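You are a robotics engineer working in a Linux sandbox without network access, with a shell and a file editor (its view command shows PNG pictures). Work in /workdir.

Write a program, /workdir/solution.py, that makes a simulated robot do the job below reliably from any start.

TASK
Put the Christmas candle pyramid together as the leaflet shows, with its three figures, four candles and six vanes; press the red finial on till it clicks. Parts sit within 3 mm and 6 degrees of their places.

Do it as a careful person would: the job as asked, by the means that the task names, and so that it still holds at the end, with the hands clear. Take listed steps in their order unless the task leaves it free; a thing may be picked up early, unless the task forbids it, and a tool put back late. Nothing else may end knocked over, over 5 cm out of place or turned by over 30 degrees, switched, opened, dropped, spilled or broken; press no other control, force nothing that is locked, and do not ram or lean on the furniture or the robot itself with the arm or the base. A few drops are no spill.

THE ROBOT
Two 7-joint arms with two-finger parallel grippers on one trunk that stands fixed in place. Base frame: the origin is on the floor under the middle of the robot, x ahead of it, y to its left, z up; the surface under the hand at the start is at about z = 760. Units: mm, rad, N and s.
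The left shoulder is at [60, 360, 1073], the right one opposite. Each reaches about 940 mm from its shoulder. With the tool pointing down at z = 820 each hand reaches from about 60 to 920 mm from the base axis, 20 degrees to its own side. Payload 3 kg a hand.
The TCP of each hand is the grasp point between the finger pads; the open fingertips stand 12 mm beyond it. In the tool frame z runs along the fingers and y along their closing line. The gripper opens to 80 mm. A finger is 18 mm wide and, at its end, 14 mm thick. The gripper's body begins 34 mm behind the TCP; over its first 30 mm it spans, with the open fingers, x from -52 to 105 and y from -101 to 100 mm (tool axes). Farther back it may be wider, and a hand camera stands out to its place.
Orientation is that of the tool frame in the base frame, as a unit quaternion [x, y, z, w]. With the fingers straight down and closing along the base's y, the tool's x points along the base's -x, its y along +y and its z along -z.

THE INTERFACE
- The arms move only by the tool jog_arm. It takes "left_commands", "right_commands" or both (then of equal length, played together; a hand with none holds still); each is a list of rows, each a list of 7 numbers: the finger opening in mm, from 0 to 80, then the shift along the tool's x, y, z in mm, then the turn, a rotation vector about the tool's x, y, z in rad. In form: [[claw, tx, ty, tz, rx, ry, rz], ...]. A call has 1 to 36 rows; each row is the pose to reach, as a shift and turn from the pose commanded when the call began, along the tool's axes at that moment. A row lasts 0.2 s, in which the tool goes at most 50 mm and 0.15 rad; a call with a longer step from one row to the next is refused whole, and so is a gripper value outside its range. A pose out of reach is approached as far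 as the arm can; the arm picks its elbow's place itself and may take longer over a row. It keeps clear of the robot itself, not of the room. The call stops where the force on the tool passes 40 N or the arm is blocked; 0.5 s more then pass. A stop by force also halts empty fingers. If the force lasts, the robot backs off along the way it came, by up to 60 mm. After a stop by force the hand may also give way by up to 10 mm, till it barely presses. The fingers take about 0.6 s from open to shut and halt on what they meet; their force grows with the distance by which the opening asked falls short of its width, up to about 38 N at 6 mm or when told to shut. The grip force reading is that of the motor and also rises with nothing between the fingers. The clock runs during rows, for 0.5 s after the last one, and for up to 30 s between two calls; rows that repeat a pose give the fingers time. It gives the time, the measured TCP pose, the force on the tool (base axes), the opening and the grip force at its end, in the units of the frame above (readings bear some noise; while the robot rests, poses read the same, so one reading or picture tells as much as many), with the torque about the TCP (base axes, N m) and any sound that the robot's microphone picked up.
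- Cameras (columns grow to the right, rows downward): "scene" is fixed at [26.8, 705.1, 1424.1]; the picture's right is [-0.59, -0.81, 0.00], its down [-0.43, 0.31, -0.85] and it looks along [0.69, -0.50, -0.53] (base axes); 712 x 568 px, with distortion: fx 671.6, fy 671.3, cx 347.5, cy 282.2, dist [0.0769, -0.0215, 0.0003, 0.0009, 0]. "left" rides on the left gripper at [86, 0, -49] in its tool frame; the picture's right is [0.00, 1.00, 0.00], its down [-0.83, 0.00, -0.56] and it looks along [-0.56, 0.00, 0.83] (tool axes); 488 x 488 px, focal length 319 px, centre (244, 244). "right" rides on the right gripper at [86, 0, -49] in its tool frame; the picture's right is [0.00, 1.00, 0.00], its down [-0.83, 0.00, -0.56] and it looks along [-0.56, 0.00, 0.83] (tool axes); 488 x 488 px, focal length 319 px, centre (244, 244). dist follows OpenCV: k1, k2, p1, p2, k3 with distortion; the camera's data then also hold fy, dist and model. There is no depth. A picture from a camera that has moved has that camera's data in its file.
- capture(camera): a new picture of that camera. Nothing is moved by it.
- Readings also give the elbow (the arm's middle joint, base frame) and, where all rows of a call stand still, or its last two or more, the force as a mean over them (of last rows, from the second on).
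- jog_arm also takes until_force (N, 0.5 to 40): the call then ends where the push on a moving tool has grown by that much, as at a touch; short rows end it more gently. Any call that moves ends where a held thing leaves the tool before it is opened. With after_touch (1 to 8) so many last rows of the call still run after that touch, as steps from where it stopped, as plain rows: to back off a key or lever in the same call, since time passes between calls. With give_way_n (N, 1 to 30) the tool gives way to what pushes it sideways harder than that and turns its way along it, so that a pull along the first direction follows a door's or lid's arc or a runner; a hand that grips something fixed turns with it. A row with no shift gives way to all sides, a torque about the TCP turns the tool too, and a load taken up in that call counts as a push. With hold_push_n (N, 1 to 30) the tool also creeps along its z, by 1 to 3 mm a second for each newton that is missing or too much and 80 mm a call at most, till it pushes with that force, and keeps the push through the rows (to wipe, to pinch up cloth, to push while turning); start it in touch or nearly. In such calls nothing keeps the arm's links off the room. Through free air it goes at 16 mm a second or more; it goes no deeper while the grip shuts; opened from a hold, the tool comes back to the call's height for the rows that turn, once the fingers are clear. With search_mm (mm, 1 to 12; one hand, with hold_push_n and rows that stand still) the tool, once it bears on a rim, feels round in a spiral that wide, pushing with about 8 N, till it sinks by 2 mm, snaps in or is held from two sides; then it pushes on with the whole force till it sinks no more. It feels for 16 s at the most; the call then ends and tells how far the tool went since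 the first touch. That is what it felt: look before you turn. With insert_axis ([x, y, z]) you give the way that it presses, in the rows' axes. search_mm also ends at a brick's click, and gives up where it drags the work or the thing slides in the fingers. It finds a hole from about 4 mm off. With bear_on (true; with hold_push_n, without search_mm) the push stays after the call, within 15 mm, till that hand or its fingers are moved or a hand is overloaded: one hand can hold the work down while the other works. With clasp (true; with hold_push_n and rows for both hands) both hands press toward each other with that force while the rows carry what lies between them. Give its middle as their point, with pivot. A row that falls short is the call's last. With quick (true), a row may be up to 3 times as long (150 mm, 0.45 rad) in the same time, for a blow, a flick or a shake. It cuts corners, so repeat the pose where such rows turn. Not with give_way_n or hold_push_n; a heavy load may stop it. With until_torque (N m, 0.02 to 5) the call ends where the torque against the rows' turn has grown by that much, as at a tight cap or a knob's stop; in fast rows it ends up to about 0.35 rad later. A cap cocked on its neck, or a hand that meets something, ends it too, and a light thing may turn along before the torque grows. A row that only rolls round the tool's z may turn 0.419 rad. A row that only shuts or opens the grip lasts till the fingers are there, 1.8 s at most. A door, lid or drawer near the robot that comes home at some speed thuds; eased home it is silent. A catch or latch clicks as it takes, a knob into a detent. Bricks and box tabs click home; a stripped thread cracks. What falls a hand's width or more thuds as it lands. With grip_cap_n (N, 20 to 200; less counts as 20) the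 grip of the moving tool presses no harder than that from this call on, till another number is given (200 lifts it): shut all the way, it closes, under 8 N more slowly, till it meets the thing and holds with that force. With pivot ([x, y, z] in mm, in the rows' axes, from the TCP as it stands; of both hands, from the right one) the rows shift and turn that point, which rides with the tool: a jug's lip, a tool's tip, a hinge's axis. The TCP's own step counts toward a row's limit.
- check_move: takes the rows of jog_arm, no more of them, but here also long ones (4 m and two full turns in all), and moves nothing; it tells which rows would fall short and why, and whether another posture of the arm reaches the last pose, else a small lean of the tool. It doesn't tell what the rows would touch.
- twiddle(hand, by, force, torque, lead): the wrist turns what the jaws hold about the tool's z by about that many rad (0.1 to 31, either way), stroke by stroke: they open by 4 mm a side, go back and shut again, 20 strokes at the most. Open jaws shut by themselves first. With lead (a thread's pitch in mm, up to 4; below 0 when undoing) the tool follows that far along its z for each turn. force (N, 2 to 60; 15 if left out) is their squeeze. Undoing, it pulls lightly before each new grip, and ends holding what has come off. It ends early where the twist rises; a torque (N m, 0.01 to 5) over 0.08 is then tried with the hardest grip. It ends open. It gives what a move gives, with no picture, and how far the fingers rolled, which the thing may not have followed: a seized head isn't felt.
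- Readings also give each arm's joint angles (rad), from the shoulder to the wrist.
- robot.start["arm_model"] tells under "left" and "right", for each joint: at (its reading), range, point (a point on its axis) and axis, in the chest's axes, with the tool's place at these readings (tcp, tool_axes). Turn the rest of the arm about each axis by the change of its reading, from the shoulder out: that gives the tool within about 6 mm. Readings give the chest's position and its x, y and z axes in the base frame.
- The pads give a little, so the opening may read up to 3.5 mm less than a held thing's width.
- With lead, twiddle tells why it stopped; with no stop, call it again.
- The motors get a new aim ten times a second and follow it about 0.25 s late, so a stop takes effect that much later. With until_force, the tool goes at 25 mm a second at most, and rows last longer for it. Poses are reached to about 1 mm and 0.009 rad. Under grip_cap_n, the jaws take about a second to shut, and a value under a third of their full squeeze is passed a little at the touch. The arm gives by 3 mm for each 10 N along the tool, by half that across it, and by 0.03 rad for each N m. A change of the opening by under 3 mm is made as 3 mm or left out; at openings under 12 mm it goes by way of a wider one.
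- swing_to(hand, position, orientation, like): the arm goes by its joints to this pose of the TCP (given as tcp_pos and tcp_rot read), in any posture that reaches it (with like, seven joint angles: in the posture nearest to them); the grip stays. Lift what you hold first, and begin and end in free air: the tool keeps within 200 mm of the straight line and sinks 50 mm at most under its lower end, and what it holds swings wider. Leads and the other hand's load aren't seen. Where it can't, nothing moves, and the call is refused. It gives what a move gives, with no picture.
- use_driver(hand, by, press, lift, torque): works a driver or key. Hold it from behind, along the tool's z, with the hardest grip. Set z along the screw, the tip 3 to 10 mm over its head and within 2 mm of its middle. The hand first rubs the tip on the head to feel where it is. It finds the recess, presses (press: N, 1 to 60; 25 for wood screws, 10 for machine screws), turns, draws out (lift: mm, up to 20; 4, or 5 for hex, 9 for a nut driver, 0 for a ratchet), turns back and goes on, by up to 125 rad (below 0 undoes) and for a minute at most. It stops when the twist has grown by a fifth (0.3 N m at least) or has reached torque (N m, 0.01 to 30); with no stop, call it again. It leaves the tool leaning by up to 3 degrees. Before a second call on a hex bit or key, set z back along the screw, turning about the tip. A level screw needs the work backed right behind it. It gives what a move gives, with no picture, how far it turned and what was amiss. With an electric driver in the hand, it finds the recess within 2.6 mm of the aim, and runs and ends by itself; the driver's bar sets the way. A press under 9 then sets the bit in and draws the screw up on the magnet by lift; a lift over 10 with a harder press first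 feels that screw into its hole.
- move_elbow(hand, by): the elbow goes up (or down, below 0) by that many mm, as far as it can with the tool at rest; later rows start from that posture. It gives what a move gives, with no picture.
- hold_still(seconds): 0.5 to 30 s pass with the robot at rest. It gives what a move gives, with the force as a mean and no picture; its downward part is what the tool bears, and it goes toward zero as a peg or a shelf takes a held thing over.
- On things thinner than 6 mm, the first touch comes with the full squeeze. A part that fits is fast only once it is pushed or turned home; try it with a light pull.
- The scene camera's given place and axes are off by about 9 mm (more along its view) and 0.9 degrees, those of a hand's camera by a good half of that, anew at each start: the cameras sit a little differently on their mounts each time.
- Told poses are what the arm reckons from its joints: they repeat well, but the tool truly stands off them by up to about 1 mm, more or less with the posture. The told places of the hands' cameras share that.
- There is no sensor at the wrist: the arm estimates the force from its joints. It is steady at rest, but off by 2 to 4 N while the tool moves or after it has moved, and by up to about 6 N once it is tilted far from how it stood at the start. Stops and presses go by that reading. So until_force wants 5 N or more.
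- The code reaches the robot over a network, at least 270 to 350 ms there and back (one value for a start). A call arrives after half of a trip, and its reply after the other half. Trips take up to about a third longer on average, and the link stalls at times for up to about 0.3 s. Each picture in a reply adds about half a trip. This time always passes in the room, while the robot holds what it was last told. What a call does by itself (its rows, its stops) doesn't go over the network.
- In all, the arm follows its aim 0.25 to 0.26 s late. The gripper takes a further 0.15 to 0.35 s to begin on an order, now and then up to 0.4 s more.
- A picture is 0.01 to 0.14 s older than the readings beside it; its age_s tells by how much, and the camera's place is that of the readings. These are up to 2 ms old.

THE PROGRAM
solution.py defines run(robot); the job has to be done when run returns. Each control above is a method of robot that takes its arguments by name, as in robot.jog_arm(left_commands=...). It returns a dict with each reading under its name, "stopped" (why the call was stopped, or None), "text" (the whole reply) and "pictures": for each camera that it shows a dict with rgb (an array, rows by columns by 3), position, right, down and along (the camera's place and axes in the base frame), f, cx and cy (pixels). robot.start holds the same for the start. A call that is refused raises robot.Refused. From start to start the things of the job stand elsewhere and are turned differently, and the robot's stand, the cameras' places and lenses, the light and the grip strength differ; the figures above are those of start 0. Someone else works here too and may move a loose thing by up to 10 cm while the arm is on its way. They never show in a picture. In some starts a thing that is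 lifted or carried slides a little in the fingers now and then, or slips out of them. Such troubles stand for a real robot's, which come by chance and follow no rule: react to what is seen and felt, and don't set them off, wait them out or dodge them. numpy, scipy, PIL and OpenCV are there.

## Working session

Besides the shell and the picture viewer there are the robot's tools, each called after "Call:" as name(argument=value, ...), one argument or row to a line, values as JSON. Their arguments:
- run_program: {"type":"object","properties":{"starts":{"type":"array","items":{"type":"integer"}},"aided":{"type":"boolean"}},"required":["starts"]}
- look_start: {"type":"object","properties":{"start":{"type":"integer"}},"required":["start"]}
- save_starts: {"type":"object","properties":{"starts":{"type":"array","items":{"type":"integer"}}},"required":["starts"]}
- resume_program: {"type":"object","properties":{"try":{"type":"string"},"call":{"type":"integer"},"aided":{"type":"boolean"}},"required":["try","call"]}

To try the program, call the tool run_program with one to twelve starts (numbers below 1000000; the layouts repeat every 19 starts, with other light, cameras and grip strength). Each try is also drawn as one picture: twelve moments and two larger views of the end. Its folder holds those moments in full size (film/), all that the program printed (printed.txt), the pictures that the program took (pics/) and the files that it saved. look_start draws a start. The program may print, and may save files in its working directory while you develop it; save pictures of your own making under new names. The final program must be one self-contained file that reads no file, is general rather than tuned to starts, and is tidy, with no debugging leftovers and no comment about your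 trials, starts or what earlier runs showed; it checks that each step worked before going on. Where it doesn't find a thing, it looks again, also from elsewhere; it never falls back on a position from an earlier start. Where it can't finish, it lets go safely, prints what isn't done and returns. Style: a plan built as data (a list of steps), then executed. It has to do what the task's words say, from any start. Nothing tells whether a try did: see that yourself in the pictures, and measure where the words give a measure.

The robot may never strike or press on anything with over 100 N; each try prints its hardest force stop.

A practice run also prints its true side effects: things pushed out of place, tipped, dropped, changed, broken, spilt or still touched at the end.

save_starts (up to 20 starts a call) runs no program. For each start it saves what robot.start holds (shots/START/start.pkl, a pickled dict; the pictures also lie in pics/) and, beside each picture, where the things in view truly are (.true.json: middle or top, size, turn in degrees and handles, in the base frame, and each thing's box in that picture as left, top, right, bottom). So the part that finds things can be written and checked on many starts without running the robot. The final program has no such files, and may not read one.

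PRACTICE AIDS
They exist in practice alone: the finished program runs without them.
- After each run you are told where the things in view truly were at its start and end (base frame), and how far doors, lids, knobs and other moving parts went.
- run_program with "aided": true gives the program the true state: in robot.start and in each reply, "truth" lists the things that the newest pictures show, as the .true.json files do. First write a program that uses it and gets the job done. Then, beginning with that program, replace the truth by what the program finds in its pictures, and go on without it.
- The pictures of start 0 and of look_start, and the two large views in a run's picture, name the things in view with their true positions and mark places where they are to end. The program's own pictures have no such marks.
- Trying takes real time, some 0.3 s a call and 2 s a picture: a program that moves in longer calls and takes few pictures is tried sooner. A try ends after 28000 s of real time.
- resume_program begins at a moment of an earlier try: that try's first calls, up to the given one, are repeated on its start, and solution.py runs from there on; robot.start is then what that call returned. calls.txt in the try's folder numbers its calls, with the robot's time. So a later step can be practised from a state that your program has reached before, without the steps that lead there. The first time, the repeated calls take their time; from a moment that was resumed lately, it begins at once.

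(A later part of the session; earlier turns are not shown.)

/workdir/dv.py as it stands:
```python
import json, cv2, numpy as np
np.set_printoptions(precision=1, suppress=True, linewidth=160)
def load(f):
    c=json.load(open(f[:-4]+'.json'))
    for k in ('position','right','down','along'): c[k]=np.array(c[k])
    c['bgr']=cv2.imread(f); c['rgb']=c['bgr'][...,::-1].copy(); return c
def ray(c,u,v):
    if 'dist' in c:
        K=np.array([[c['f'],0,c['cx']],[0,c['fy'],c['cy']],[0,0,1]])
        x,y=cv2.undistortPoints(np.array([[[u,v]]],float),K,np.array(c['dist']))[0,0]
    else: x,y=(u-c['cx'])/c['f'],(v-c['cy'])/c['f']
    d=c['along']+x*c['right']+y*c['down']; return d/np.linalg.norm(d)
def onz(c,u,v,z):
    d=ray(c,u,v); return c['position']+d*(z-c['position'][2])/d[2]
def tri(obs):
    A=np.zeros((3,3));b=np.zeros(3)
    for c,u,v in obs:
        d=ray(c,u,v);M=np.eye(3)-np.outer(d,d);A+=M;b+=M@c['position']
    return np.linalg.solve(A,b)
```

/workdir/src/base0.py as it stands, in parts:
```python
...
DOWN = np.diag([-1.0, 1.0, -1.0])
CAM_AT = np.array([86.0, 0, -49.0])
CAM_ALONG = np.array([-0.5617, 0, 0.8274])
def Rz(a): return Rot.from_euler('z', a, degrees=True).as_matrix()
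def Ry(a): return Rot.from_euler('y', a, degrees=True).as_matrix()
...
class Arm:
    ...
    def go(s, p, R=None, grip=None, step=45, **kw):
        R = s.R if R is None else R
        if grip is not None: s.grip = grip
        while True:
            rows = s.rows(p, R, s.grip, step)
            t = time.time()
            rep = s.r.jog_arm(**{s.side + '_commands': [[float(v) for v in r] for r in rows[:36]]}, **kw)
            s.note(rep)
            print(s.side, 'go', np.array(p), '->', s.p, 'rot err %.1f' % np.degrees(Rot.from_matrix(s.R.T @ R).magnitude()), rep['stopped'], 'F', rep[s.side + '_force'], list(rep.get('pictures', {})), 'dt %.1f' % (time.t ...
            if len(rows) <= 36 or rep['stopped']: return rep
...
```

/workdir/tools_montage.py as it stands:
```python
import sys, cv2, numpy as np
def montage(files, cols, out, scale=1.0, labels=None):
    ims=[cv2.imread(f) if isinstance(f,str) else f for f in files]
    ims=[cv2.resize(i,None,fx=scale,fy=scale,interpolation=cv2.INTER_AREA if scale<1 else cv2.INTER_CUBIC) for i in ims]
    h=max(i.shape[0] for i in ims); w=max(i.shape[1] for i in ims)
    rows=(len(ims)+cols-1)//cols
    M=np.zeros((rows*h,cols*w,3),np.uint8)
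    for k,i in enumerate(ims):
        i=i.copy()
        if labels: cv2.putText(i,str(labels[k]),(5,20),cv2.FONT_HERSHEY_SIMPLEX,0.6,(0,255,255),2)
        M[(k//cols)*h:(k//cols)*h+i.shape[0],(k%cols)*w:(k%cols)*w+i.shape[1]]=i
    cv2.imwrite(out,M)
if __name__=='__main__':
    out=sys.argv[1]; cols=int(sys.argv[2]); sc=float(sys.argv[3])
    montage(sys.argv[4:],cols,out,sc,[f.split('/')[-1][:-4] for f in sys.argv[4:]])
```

Call:
run_program(
  starts=[0],
)

```text
start 0: the program ran to its end; ended at 38 s after 28 calls; force stops 0; side effects: none; picture: runs/006_start0/film.png
truly, at the start (base frame, mm): pyramid base middle [770.0, 120.0, 776.0], turned -90.0 degrees; pyramid turntable middle [700.0, 350.0, 785.0], turned -90.0 degrees; pyramid spindle middle [848.0, 513.0, 874.0], turned -90.0 degrees; little bear middle [791.0, 492.0, 786.0], turned -11.0 degrees; little spruce middle [571.0, 406.0, 793.0], turned -41.0 degrees; little spruce middle [711.0, 443.0, 803.0], turned -23.0 degrees; turned pillar middle [848.0, 557.0, 849.0], turned -90.0 degrees; turned pillar middle [848.0, 469.0, 849.0], turned -90.0 degrees; cross beam middle [636.0, -262.0, 776.0], turned 107.0 degrees; pyramid candle middle [848.0, 425.0, 807.0], turned -90.0 degrees; pyramid candle middle [848.0, 381.0, 807.0], turned -90.0 degrees; pyramid candle middle [848.0, 337.0, 807.0], turned -90.0 degrees; pyramid candle middle [848.0, 293.0, 807.0], turned -90.0 degrees; rotor hub middle [630.0, -90.0, 783.0], turned -82.0 degrees; rotor vane middle [814.0, -53.0, 789.0], turned -2.0 degrees; rotor vane middle [813.0, -104.0, 789.0], turned -2.0 degrees
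truly, at the end (base frame, mm): pyramid base middle [770.0, 120.0, 776.0], turned -90.0 degrees; pyramid turntable middle [700.0, 350.0, 785.0], turned -90.0 degrees; pyramid spindle middle [848.0, 513.0, 874.0], turned -90.0 degrees; little bear middle [791.0, 492.0, 786.0], turned -11.0 degrees; little spruce middle [571.0, 406.0, 793.0], turned -41.0 degrees; little spruce middle [711.0, 443.0, 803.0], turned -23.0 degrees; turned pillar middle [848.0, 557.0, 849.0], turned -90.0 degrees; turned pillar middle [848.0, 469.0, 849.0], turned -90.0 degrees; cross beam middle [636.0, -262.0, 776.0], turned 107.0 degrees; pyramid candle middle [848.0, 425.0, 807.0], turned -90.0 degrees; pyramid candle middle [848.0, 381.0, 807.0], turned -90.0 degrees; pyramid candle middle [848.0, 337.0, 807.0], turned -90.0 degrees; pyramid candle middle [848.0, 293.0, 807.0], turned -90.0 degrees; rotor vane middle [814.0, -53.0, 789.0], turned -2.0 degrees; rotor vane middle [813.0, -104.0, 789.0], turned -2.0 degrees; rotor vane middle [811.0, -155.0, 789.0], turned -2.0 degrees
right go [ 520 -450 1100] -> [ 520.7 -449.3 1099.9] rot err 0.0 None F [2.0, 1.3, 0.9] [] dt 1.4
left go [ 600  200 1100] -> [ 600.2  200.3 1099.5] rot err 0.2 None F [-1.4, -0.4, 0.4] [] dt 0.6
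left go [ 600  200 1100] -> [ 599.6  199.4 1100.8] rot err 0.2 None F [-2.0, -0.2, 0.7] [] dt 1.6
[0.162, 0.026, 0.127, 1.958, -0.003, 1.159, -1.283] [2.269, -3.316]
left go [ 600  200 1100] -> [ 599.9  199.8 1100. ] rot err 0.3 None F [-1.9, -0.7, 1.0] [] dt 2.3
[0.143, 0.028, 0.147, 1.958, 0.0, 1.157, -2.836] [0.698, -4.887]
left go [952.  325.9 983.2] -> [952.4 328.2 986.3] rot err 0.2 None F [-1.5, 3.4, 0.6] [] dt 1.9
[-0.237, 1.251, 0.422, 1.033, -0.459, -0.449, -3.176]
left go [956.5 223.3 983.2] -> [956.1 222.3 980.8] rot err 0.1 None F [-3.1, 2.6, 1.6] [] dt 1.3
[-0.009, 1.304, 0.295, 0.899, -0.276, -0.419, -3.199]
left go [961.  124.9 983.2] -> [958.1 137.  982.9] rot err 0.4 None F [-1.2, 2.3, -0.9] [] dt 1.2
[0.188, 1.546, 0.421, 0.424, 0.0, -0.204, -3.574]
left go [965.8  22.3 983.2] -> [956.9 134.6 984.3] rot err 2.8 None F [-2.9, 3.2, -0.6] [] dt 0.7
[0.204, 1.56, 0.393, 0.389, 0.019, -0.19, -3.566]
left go [924.4  21.1 903.1] -> [949.3 115.8 970.6] rot err 2.2 None F [-2.4, 3.2, 0.4] [] dt 0.8
[0.225, 1.539, 0.319, 0.459, 0.023, -0.246, -3.494]
left go [919.6 123.7 903.1] -> [919.8 122.3 903.5] rot err 0.3 None F [-1.3, 2.4, 0.4] [] dt 1.2
[0.161, 1.454, 0.302, 0.826, -0.066, -0.515, -3.391]
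left go [915.1 222.1 903.1] -> [918.8 178.2 902.9] rot err 1.4 None F [-2.6, 1.3, 0.5] [] dt 1.0
[-0.07, 1.419, 0.602, 1.023, -0.168, -0.571, -3.623]
left go [910.6 324.7 903.1] -> [919.5 190.7 902.7] rot err 3.3 None F [-2.1, 2.4, 0.8] [] dt 1.1
[-0.089, 1.41, 0.595, 1.04, -0.182, -0.576, -3.606]
left go [877.9 322.  846.1] -> [877.9 321.7 845.8] rot err 0.4 None F [-0.4, 1.9, 0.5] [] dt 1.3
[-0.255, 1.164, 0.361, 1.459, -0.253, -0.524, -3.353]
left go [882.4 219.2 846.1] -> [882.7 219.6 846.8] rot err 0.3 None F [-1.3, 3.4, 0.5] [] dt 1.0
[0.03, 1.173, 0.183, 1.374, -0.094, -0.517, -3.272]
left go [886.8 120.4 846.1] -> [887.2 120.1 845.7] rot err 0.3 None F [-1.9, 0.7, -0.1] [] dt 1.0
[0.246, 1.251, 0.079, 1.19, 0.045, -0.431, -3.257]
left go [891.5  17.5 846.1] -> [891.8  17.8 846.3] rot err 0.2 None F [-1.6, 2.5, -0.3] [] dt 0.9
[0.497, 1.461, -0.182, 0.787, 0.271, -0.229, -3.18]
```

```bash
cd /workdir; python3 -c "
from tools_montage import *
import glob
f=sorted(glob.glob('runs/006_start0/pics/0*_left.png'))[1:]
montage([f[i] for i in (0,1,2,5,6,8,9,10,11)],3,'tmp/a.png',1.25)
"
```

```text
(no output)
```

View /workdir/tmp/a.png

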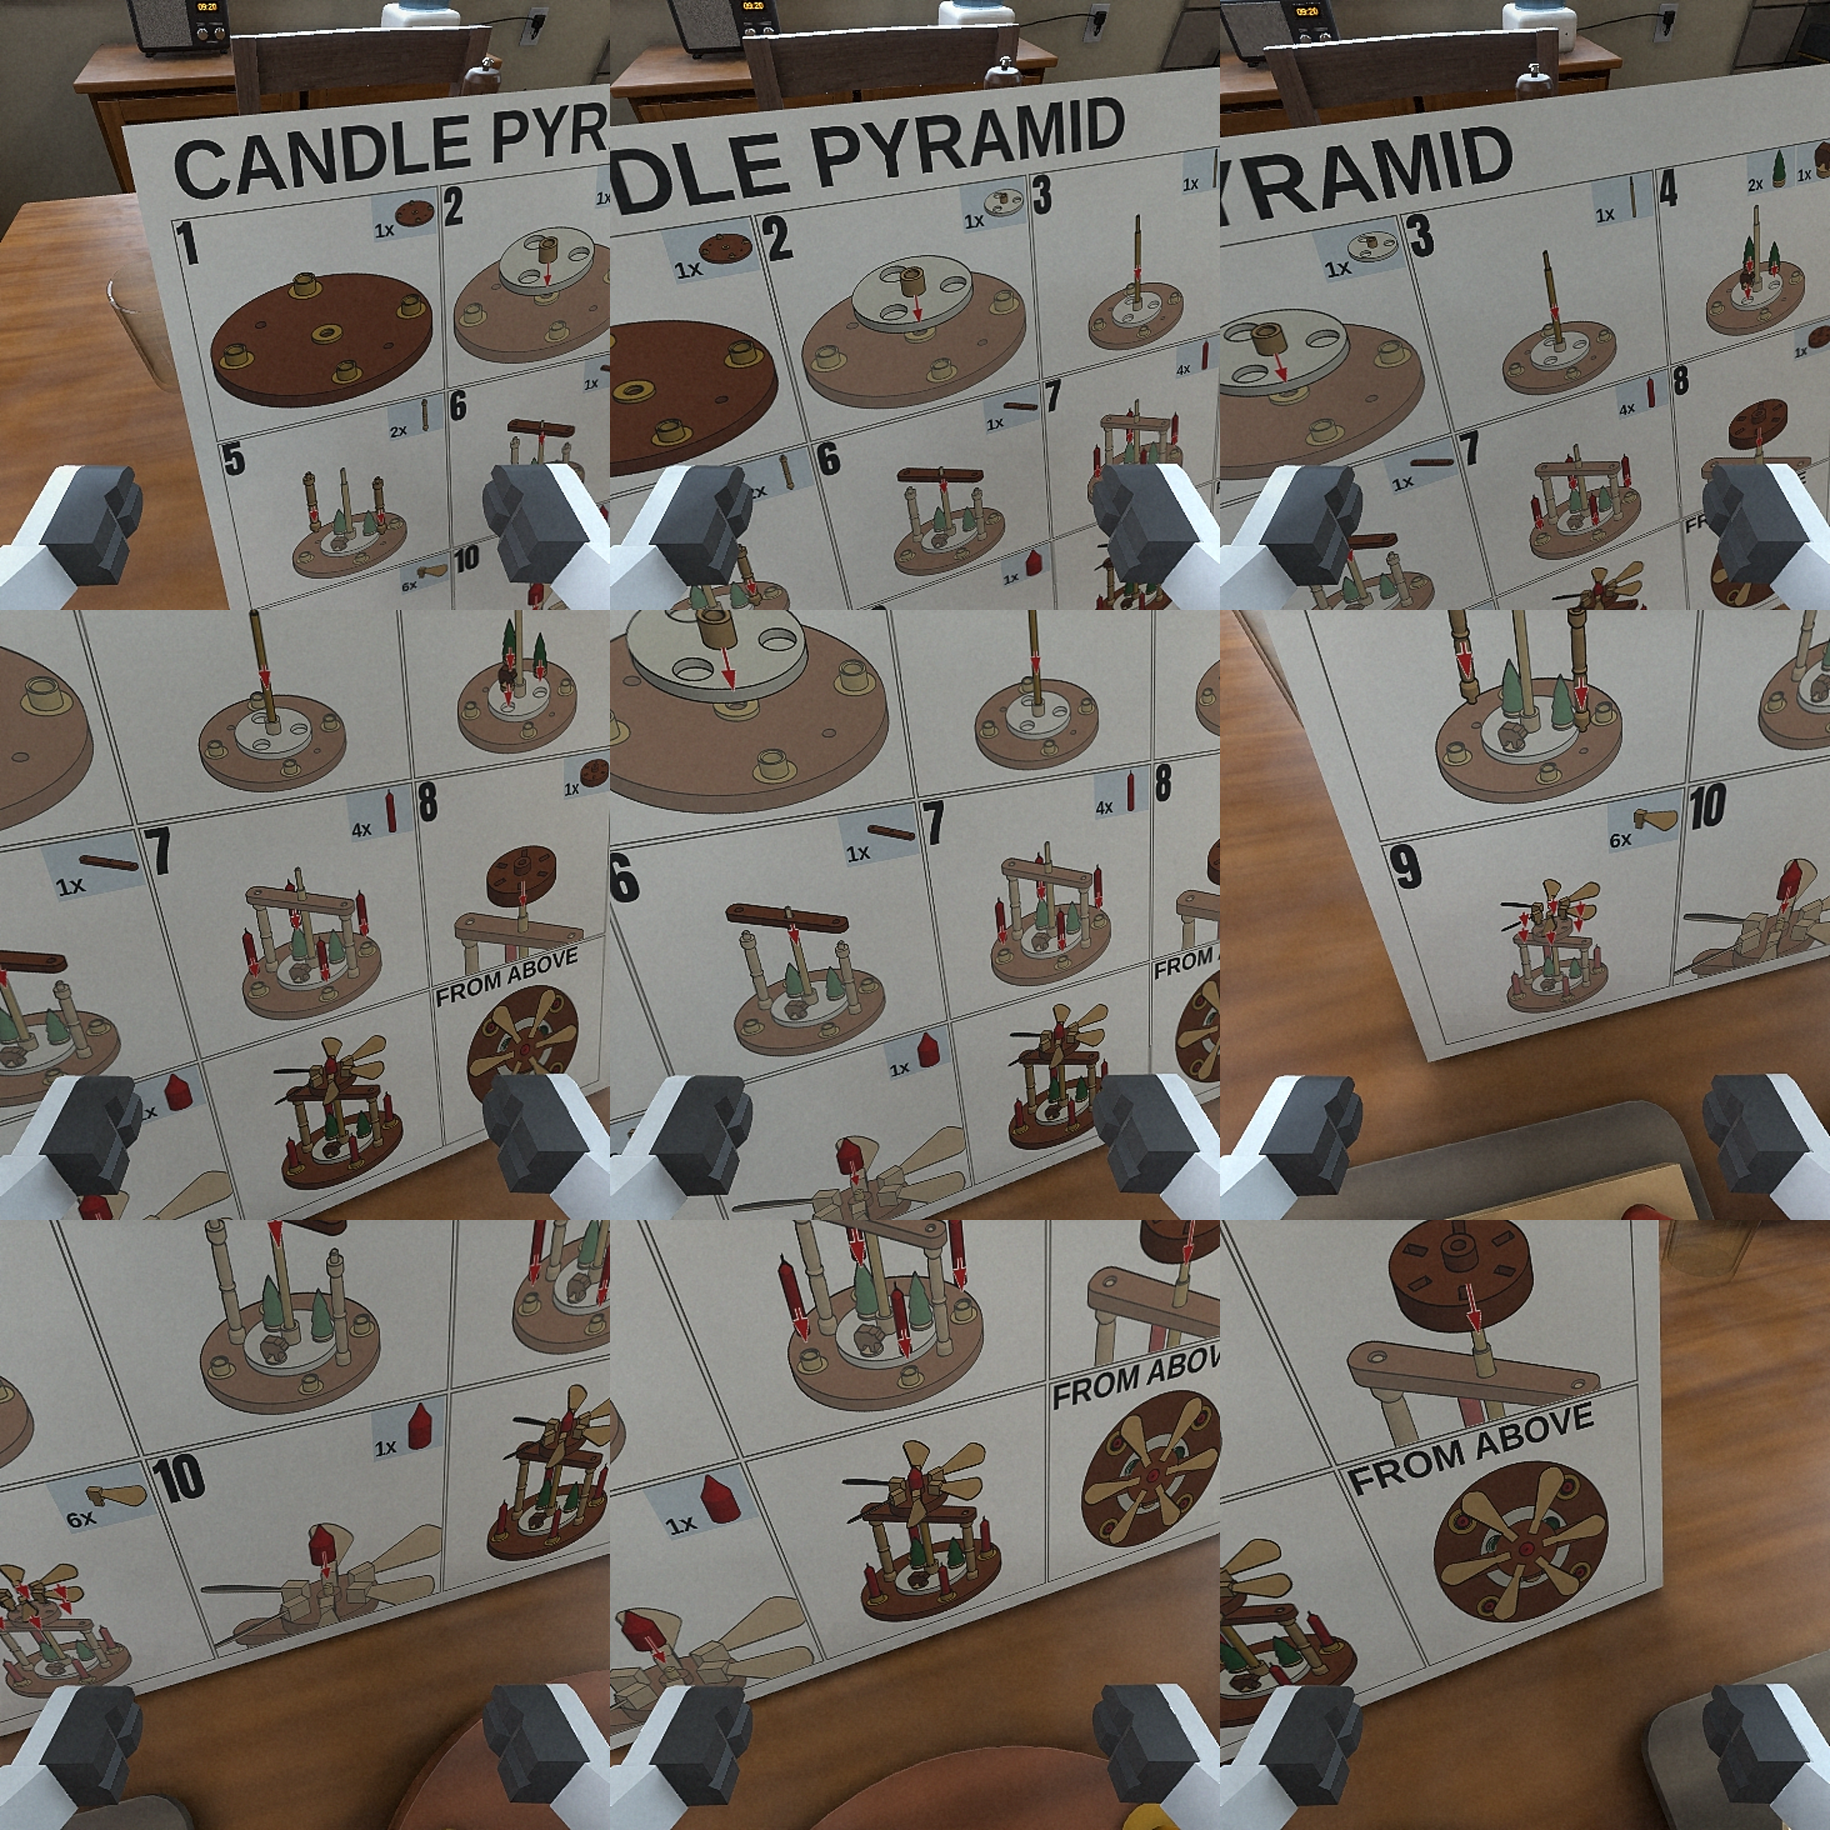

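```bash
cd /workdir
cat > src/kin.py <<'E'
SHOULDER = np.array([60.0, -360.0, 1073.0])
Q_LO = np.array([-2.86234, -1.72788, -2.86234, 0.10472, -2.86234, -0.57596, -3.64774])
Q_HI = np.array([2.86234, 1.72788, 2.86234, 3.03687, 2.86234, 3.12414, 2.07694])
MIRROR = np.array([1.0, -1.0, 1.0])
def _rz(a):
    c, s = np.cos(a), np.sin(a); return np.array([[c, -s, 0], [s, c, 0], [0, 0, 1.0]])
def _ry(a):
    c, s = np.cos(a), np.sin(a); return np.array([[c, 0, s], [0, 1.0, 0], [-s, 0, c]])
def fk(side, q):
    R = _rz(q[0]) @ _ry(q[1]) @ _rz(q[2]); e = SHOULDER + R @ [82.5, 0, 316]
    R = R @ _ry(q[3]); w = e + R @ [-82.5, 0, 384]
    R = R @ _rz(q[4]) @ _ry(q[5]); p = w + R @ [-88, 0, 207]
    R = R @ _rz(q[6])
    if side == 'left':
        return p * MIRROR, R * np.outer(MIRROR, MIRROR), e * MIRROR, w * MIRROR
    return p, R, e, w
def ik(side, p, R, n=48):
    if side == 'left': p, R = p * MIRROR, R * np.outer(MIRROR, MIRROR)
    q7 = np.tile(np.linspace(Q_LO[6], Q_HI[6], n), 2); branch = np.repeat([1.0, -1.0], n)
    c, s = np.cos(q7)[:, None], np.sin(q7)[:, None]
    x6, y6, z6 = c * R[:, 0] - s * R[:, 1], s * R[:, 0] + c * R[:, 1], R[:, 2]
    w = p - 207 * z6 + 88 * x6 - SHOULDER
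    L1, L2 = np.hypot(82.5, 316), np.hypot(82.5, 384)
    with np.errstate(invalid='ignore'):
        q4 = np.arccos(((w * w).sum(1) - L1 ** 2 - L2 ** 2) / (2 * L1 * L2)) + np.arctan2(82.5, 316) + np.arctan2(82.5, 384)
        wx = -82.5 + 82.5 * np.cos(q4) - 316 * np.sin(q4); wz = 384 + 82.5 * np.sin(q4) + 316 * np.cos(q4)
        a, b = w @ z6, -(w * x6).sum(1)
        q6 = np.arctan2(b, a) + branch * np.arccos(wz / np.hypot(a, b))
        z4 = np.cos(q6)[:, None] * z6 - np.sin(q6)[:, None] * x6
        x4 = (w - wz[:, None] * z4) / wx[:, None]; y4 = np.cross(z4, x4)
        q5 = np.arctan2(-(y6 * x4).sum(1), (y6 * y4).sum(1))
        c, s = np.cos(q4)[:, None], np.sin(q4)[:, None]
        x3, z3 = c * x4 + s * z4, c * z4 - s * x4
        q2 = np.arccos(np.clip(z3[:, 2], -1, 1)); q1 = np.arctan2(z3[:, 1], z3[:, 0]); q3 = np.arctan2(y4[:, 2], -x3[:, 2])
        back = np.abs(q1) > np.pi / 2
        q2 = np.where(back, -q2, q2); q1 = np.where(back, q1 - np.pi * np.sign(q1), q1); q3 = np.where(back, q3 - np.pi * np.sign(q3), q3)
        q = np.stack([q1, q2, q3, q4, q5, q6, q7], 1)
        return q[((q >= Q_LO) & (q <= Q_HI)).all(1)]
E
cat src/base0.py src/kin.py > tmp/k.py; cat >> tmp/k.py <<'E'
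np.set_printoptions(precision=2)
for side,q in [('left',[0.141, 0.098, 0.072, 1.925, -0.007, 1.117, 0.216]),('right',[0.227, 0.098, 0.08, 2.056, -0.01, 0.988, 0.314]),('left',[0.497, 1.461, -0.182, 0.787, 0.271, -0.229, -3.18]),('left',[1.272, 1.726, -2.21, 1.838, 1.548, 2.218, 2.075])]:
    p,R,e,w=fk(side,q); print(p,e,Rot.from_matrix(R).as_quat()); Q=ik(side,p,R); print(len(Q), max(np.abs(fk(side,x)[0]-p).max() for x in Q), Q[np.abs(Q-q).sum(1).argmin()])
E
python3 tmp/k.py
cat > src/e1.py <<'E'
def run(robot):
    import os; print(os.cpu_count(), os.getcwd())
    L, Rr = Arm(robot, 'left'), Arm(robot, 'right')
    def views(A, t, vs, safe):
        for d, pitch, yaw in vs:
            R = Rz(yaw) @ Ry(-pitch) @ DOWN
            p = np.asarray(t, float) - d * (R @ CAM_ALONG) - R @ CAM_AT
            if not len(ik(A.side, p, R)): print('no ik', t, d, pitch, yaw); continue
            if np.linalg.norm(A.p - p) > 150 and min(A.p[2], p[2]) < safe:
                A.go([*A.p[:2], max(safe, A.p[2])]); A.go([*p[:2], max(safe, p[2])], R)
            A.go(p, R); robot.capture(camera=A.side)
    import builtins; pr = builtins.print
    Rr.go([520, -450, 1100], DOWN)
    views(L, [770, 120, 780], [(280, 0, 0), (280, -15, -50), (280, 0, -90), (280, -20, -150), (240, -10, -190), (240, 0, -90), (200, 0, 30), (170, 0, 0)], 0)
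    views(L, [707, 183, 785], [(130, 0, 0), (130, -20, -20), (130, 10, -60)], 0)
    views(L, [770, 120, 780], [(130, 0, 0), (130, -20, -20), (130, 10, -60)], 0)
    views(L, [770, 200, 780], [(130, 0, 0), (130, 0, -60)], 0)
    views(L, [700, 350, 785], [(170, 0, 0), (170, -20, -20), (170, 15, -40)], 900)
    views(L, [571, 406, 793], [(160, 0, 0), (150, 35, 0), (150, 50, 10)], 900)
    views(L, [848, 360, 810], [(200, 20, 0), (160, 35, 0)], 900)
    views(L, [848, 513, 870], [(260, 35, 0), (260, 50, 0)], 900)
    views(L, [848, 500, 930], [(150, 40, 0), (150, 55, 0)], 900)
    L.go([600, 450, 1100], DOWN)
    views(Rr, [630, -90, 785], [(260, 0, 0), (260, -10, 60), (240, 0, 120), (240, -10, 180), (240, 0, 90), (130, 0, 0), (130, -25, 20), (140, 20, 30)], 0)
    views(Rr, [636, -262, 780], [(200, -20, 0), (200, 0, 30), (200, 15, 0)], 900)
    views(Rr, [790, -130, 795], [(140, 0, 0), (140, 25, 0), (140, 0, 70), (140, 20, 80), (140, -10, 130)], 900)
    views(Rr, [770, -290, 780], [(140, 0, 0), (140, -20, 40)], 900)
    views(Rr, [840, -240, 780], [(140, 0, 0), (140, 0, 60), (140, 15, -40)], 900)
    views(Rr, [850, -320, 770], [(130, 0, 0), (130, 0, 60), (130, 15, -40)], 900)
    views(Rr, [770, -360, 770], [(140, 0, 0), (140, 0, 60), (140, 15, -50), (140, 0, 130)], 900)
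E
sed -i "s/^            print(s.side, 'go'/            if rep['stopped'] or np.linalg.norm(s.p - p) > 4: print(s.side, 'go'/" src/base0.py
cat src/base0.py src/kin.py src/e1.py > solution.py
```

```text
[ 629.9   238.05 1079.11] [ 170.86  338.27 1379.43] [-0.  1. -0.  0.]
13 1.1368683772161603e-12 [-0.25  0.11  0.48  1.92 -0.06  1.12  0.25]
[ 600.75 -189.75 1029.94] [ 168.38 -328.2  1379.44] [ 0.  1. -0.  0.]
14 6.821210263296962e-13 [-0.34  0.12  0.67  2.06 -0.09  0.99  0.37]
[891.76  17.48 847.01] [ 351.03  219.13 1026.98] [ 0.83 -0.14  0.53  0.09]
18 1.1368683772161603e-12 [ 0.5   1.46 -0.19  0.79  0.26 -0.23 -3.16]
[ 598.84  199.63 1101.01] [ 217.42   73.85 1072.78] [ 0.96 -0.27 -0.   -0.01]
10 4.547473508864641e-12 [ 1.3   1.68 -2.17  1.84  1.51  2.17  2.08]
```

Call:
run_program(
  starts=[0],
)

```text
start 0: the program ran to its end; ended at 177 s after 124 calls; force stops 0; side effects: none; picture: runs/007_start0/film.png
truly, at the start (base frame, mm): pyramid base middle [770.0, 120.0, 776.0], turned -90.0 degrees; pyramid turntable middle [700.0, 350.0, 785.0], turned -90.0 degrees; pyramid spindle middle [848.0, 513.0, 874.0], turned -90.0 degrees; little bear middle [791.0, 492.0, 786.0], turned -11.0 degrees; little spruce middle [571.0, 406.0, 793.0], turned -41.0 degrees; little spruce middle [711.0, 443.0, 803.0], turned -23.0 degrees; turned pillar middle [848.0, 557.0, 849.0], turned -90.0 degrees; turned pillar middle [848.0, 469.0, 849.0], turned -90.0 degrees; cross beam middle [636.0, -262.0, 776.0], turned 107.0 degrees; pyramid candle middle [848.0, 425.0, 807.0], turned -90.0 degrees; pyramid candle middle [848.0, 381.0, 807.0], turned -90.0 degrees; pyramid candle middle [848.0, 337.0, 807.0], turned -90.0 degrees; pyramid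 candle middle [848.0, 293.0, 807.0], turned -90.0 degrees; rotor hub middle [630.0, -90.0, 783.0], turned -82.0 degrees; rotor vane middle [814.0, -53.0, 789.0], turned -2.0 degrees; rotor vane middle [813.0, -104.0, 789.0], turned -2.0 degrees
truly, at the end (base frame, mm): pyramid base middle [770.0, 120.0, 776.0], turned -90.0 degrees; pyramid turntable middle [700.0, 350.0, 785.0], turned -90.0 degrees; pyramid spindle middle [848.0, 513.0, 874.0], turned -90.0 degrees; little bear middle [791.0, 492.0, 786.0], turned -11.0 degrees; little spruce middle [571.0, 406.0, 793.0], turned -41.0 degrees; little spruce middle [711.0, 443.0, 803.0], turned -23.0 degrees; turned pillar middle [848.0, 557.0, 849.0], turned -90.0 degrees; turned pillar middle [848.0, 469.0, 849.0], turned -90.0 degrees; cross beam middle [636.0, -262.0, 776.0], turned 107.0 degrees; pyramid candle middle [848.0, 425.0, 807.0], turned -90.0 degrees; pyramid candle middle [848.0, 381.0, 807.0], turned -90.0 degrees; pyramid candle middle [848.0, 337.0, 807.0], turned -90.0 degrees; pyramid candle middle [848.0, 293.0, 807.0], turned -90.0 degrees; rotor hub middle [630.0, -90.0, 783.0], turned -82.0 degrees; rotor vane middle [814.0, -53.0, 789.0], turned -2.0 degrees; rotor vane middle [813.0, -104.0, 789.0], turned -2.0 degrees
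2 /workdir/runs/007_start0
no ik [770, 120, 780] 130 -20 -20
left go [515.4 396.2 842.6] -> [529.2 405.  854. ] rot err 16.6 None F [-0.3, 0.5, 1.5] [] dt 0.8
```

```bash
cd /workdir; python3 -c "
from tools_montage import *
import glob
f=sorted(glob.glob('runs/007_start0/pics/0*_left.png'))[1:]
print([x[-12:-9] for x in f])
g=[f[i] for i in (7,8,10,11,14,15,16,17,18,19,20,21,22,23,24,25,26)][:16]
montage(g,4,'tmp/a.png',1.0,[x[-12:-9] for x in g])
f=sorted(glob.glob('runs/007_start0/pics/*_right.png'))[1:]
print([x[-13:-10] for x in f])
"
```

```text
['003', '006', '008', '011', '013', '016', '018', '021', '023', '025', '028', '030', '033', '035', '038', '043', '045', '047', '050', '052', '055', '059', '062', '067', '069', '071', '074']
['078', '080', '083', '085', '088', '090', '093', '095', '100', '102', '105', '109', '112', '114', '116', '119', '124', '126', '128', '131', '133', '135', '138', '140', '142', '145', '147', '150']
```

View /workdir/tmp/a.png

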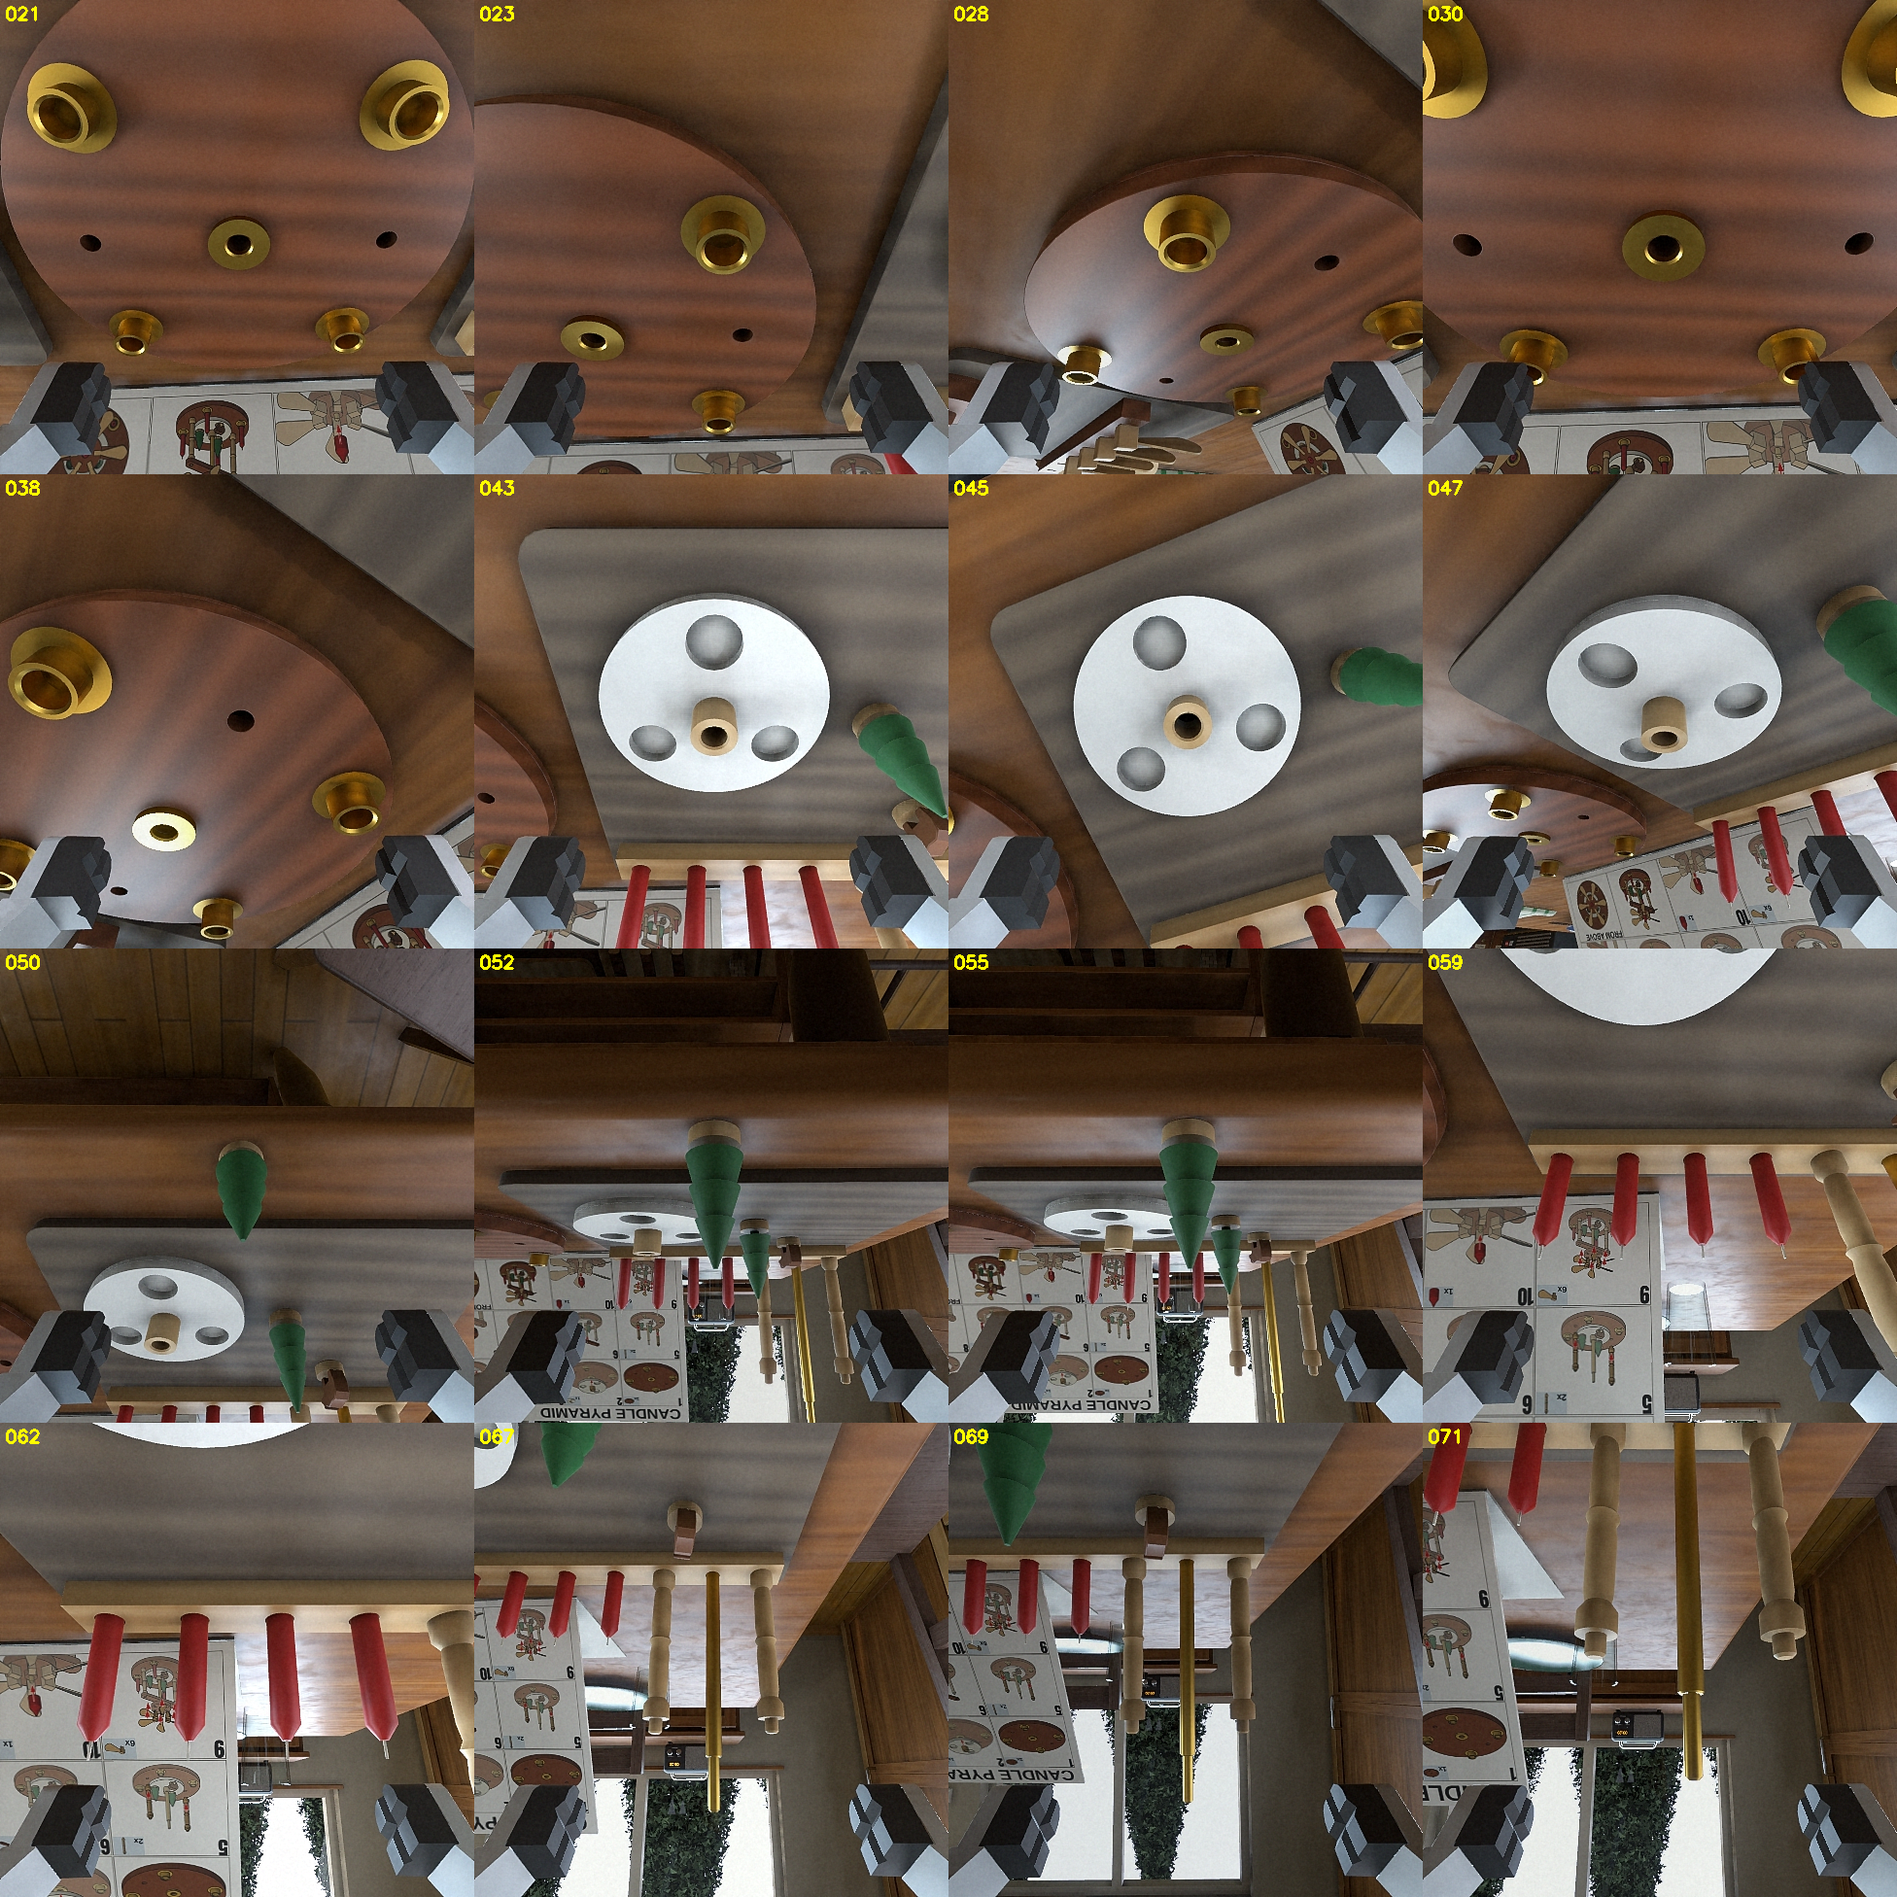

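```bash
cd /workdir; python3 -c "
from tools_montage import *
n=['090','093','095','102','109','112','114','116','119','124','128','131','135','138','142','147']
g=[f'runs/007_start0/pics/{x}_right.png' for x in n]
montage([cv2.imread(x)[40:400,44:444] for x in g],4,'tmp/a.png',1.2,n)
"
```

```text
(no output)
```

View /workdir/tmp/a.png

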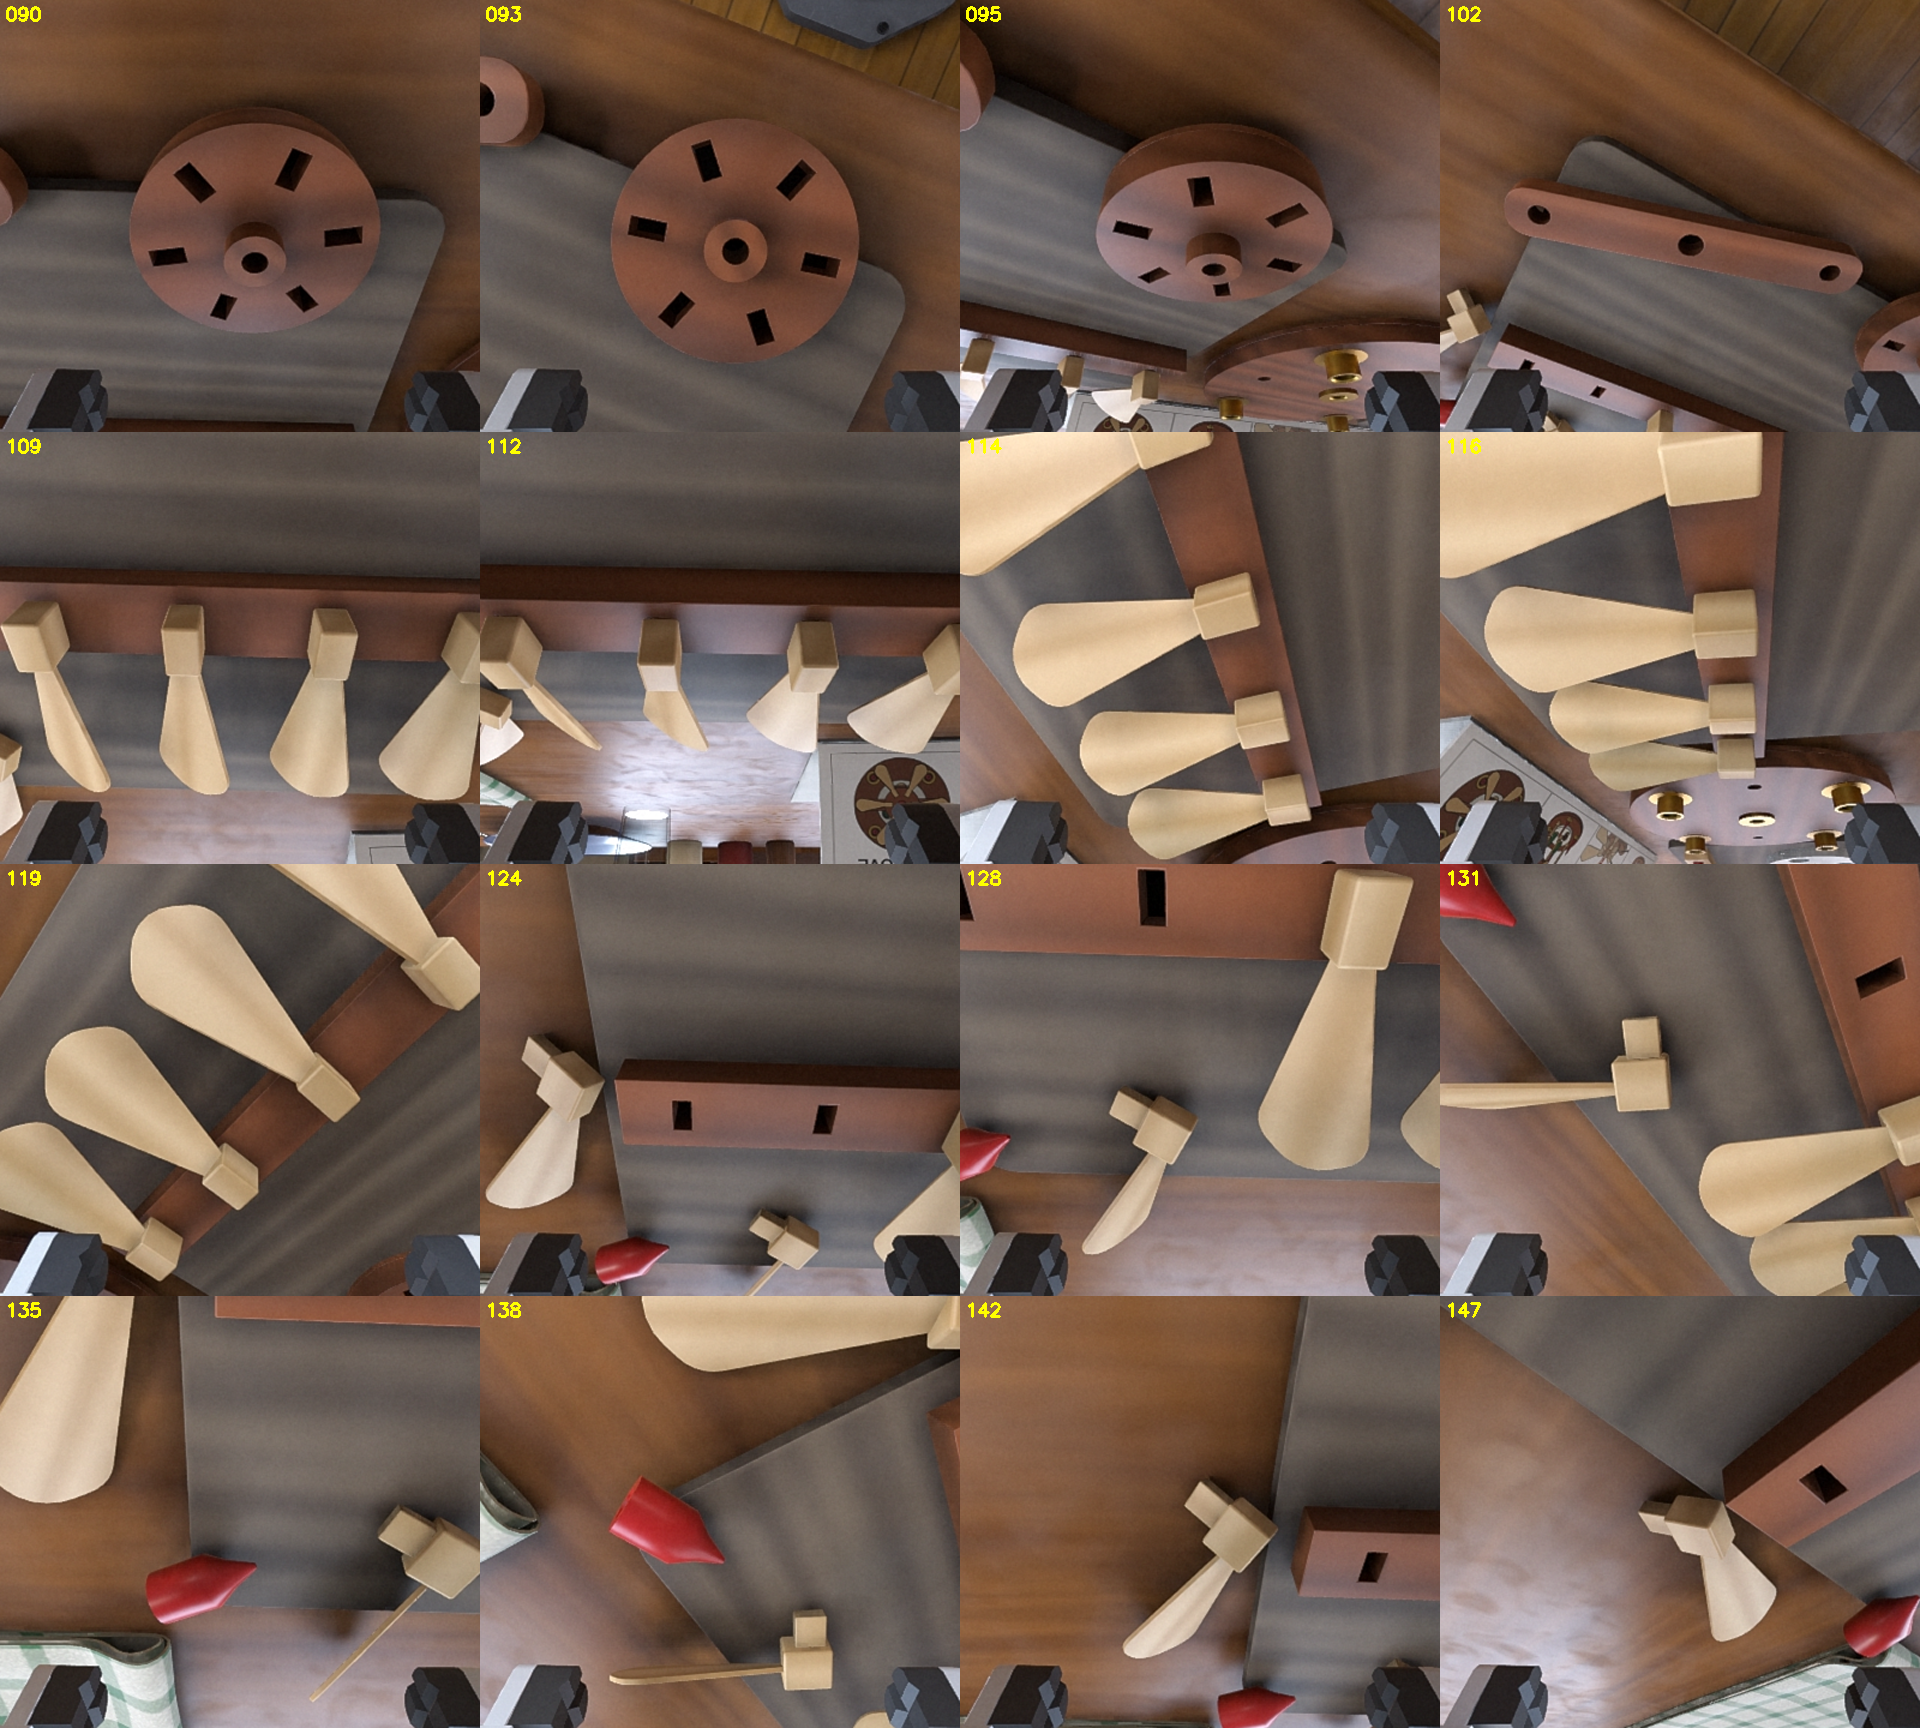

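```bash
cd /workdir; cat > src/e1.py <<'E'
def run(robot):
    L, Rr = Arm(robot, 'left'), Arm(robot, 'right')
    P = np.array([500., 100, 1000])
    Rr.go([500, -350, 1000], DOWN)
    L.go(P + [0, 0, 60], DOWN); L.go(P, DOWN)
    def view(t, d, pitch, yaw=90):
        R = Rz(yaw) @ Ry(-pitch) @ DOWN
        p = np.asarray(t, float) - d * (R @ CAM_ALONG) - R @ CAM_AT
        Rr.go(p, R); robot.capture(camera='right')
    view(P + [0, 0, 90], 380, 45)
    for yaw in (-45, -90):
        L.go(P, Rz(yaw) @ DOWN); robot.capture(camera='right')
    L.go(P, Rz(-90) @ DOWN, grip=30); robot.hold_still(seconds=0.5); robot.capture(camera='right')
    view(P + [0, 0, 10], 190, 56)
    L.go(P, Rz(-90) @ DOWN, grip=0); robot.hold_still(seconds=0.5); robot.capture(camera='right')
    L.go(P, Rz(-90) @ DOWN, grip=80); robot.hold_still(seconds=0.5); robot.capture(camera='right')
    view(P + [0, 0, 90], 380, 45)
    L.go(P, Rz(0) @ DOWN); L.go(P, Rz(90) @ DOWN); robot.capture(camera='right')
    view(P + [0, 0, 10], 220, 56)
    L.go(P, Rz(45) @ DOWN); robot.capture(camera='right')
    L.go(P, Rz(0) @ DOWN); robot.capture(camera='right')
    Rr.go([500, -350, 1000], DOWN)
    L.go([500, 250, 1000], Rz(-90) @ Ry(-70) @ DOWN)
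    for g in (80, 60, 40, 20, 12, 0):
        L.go(L.p, L.R, grip=g); robot.hold_still(seconds=0.5); robot.capture(camera='left'); print(L.rep['left_grip_width'])
E
cat src/base0.py src/kin.py src/e1.py > solution.py
```

```text
(no output)
```

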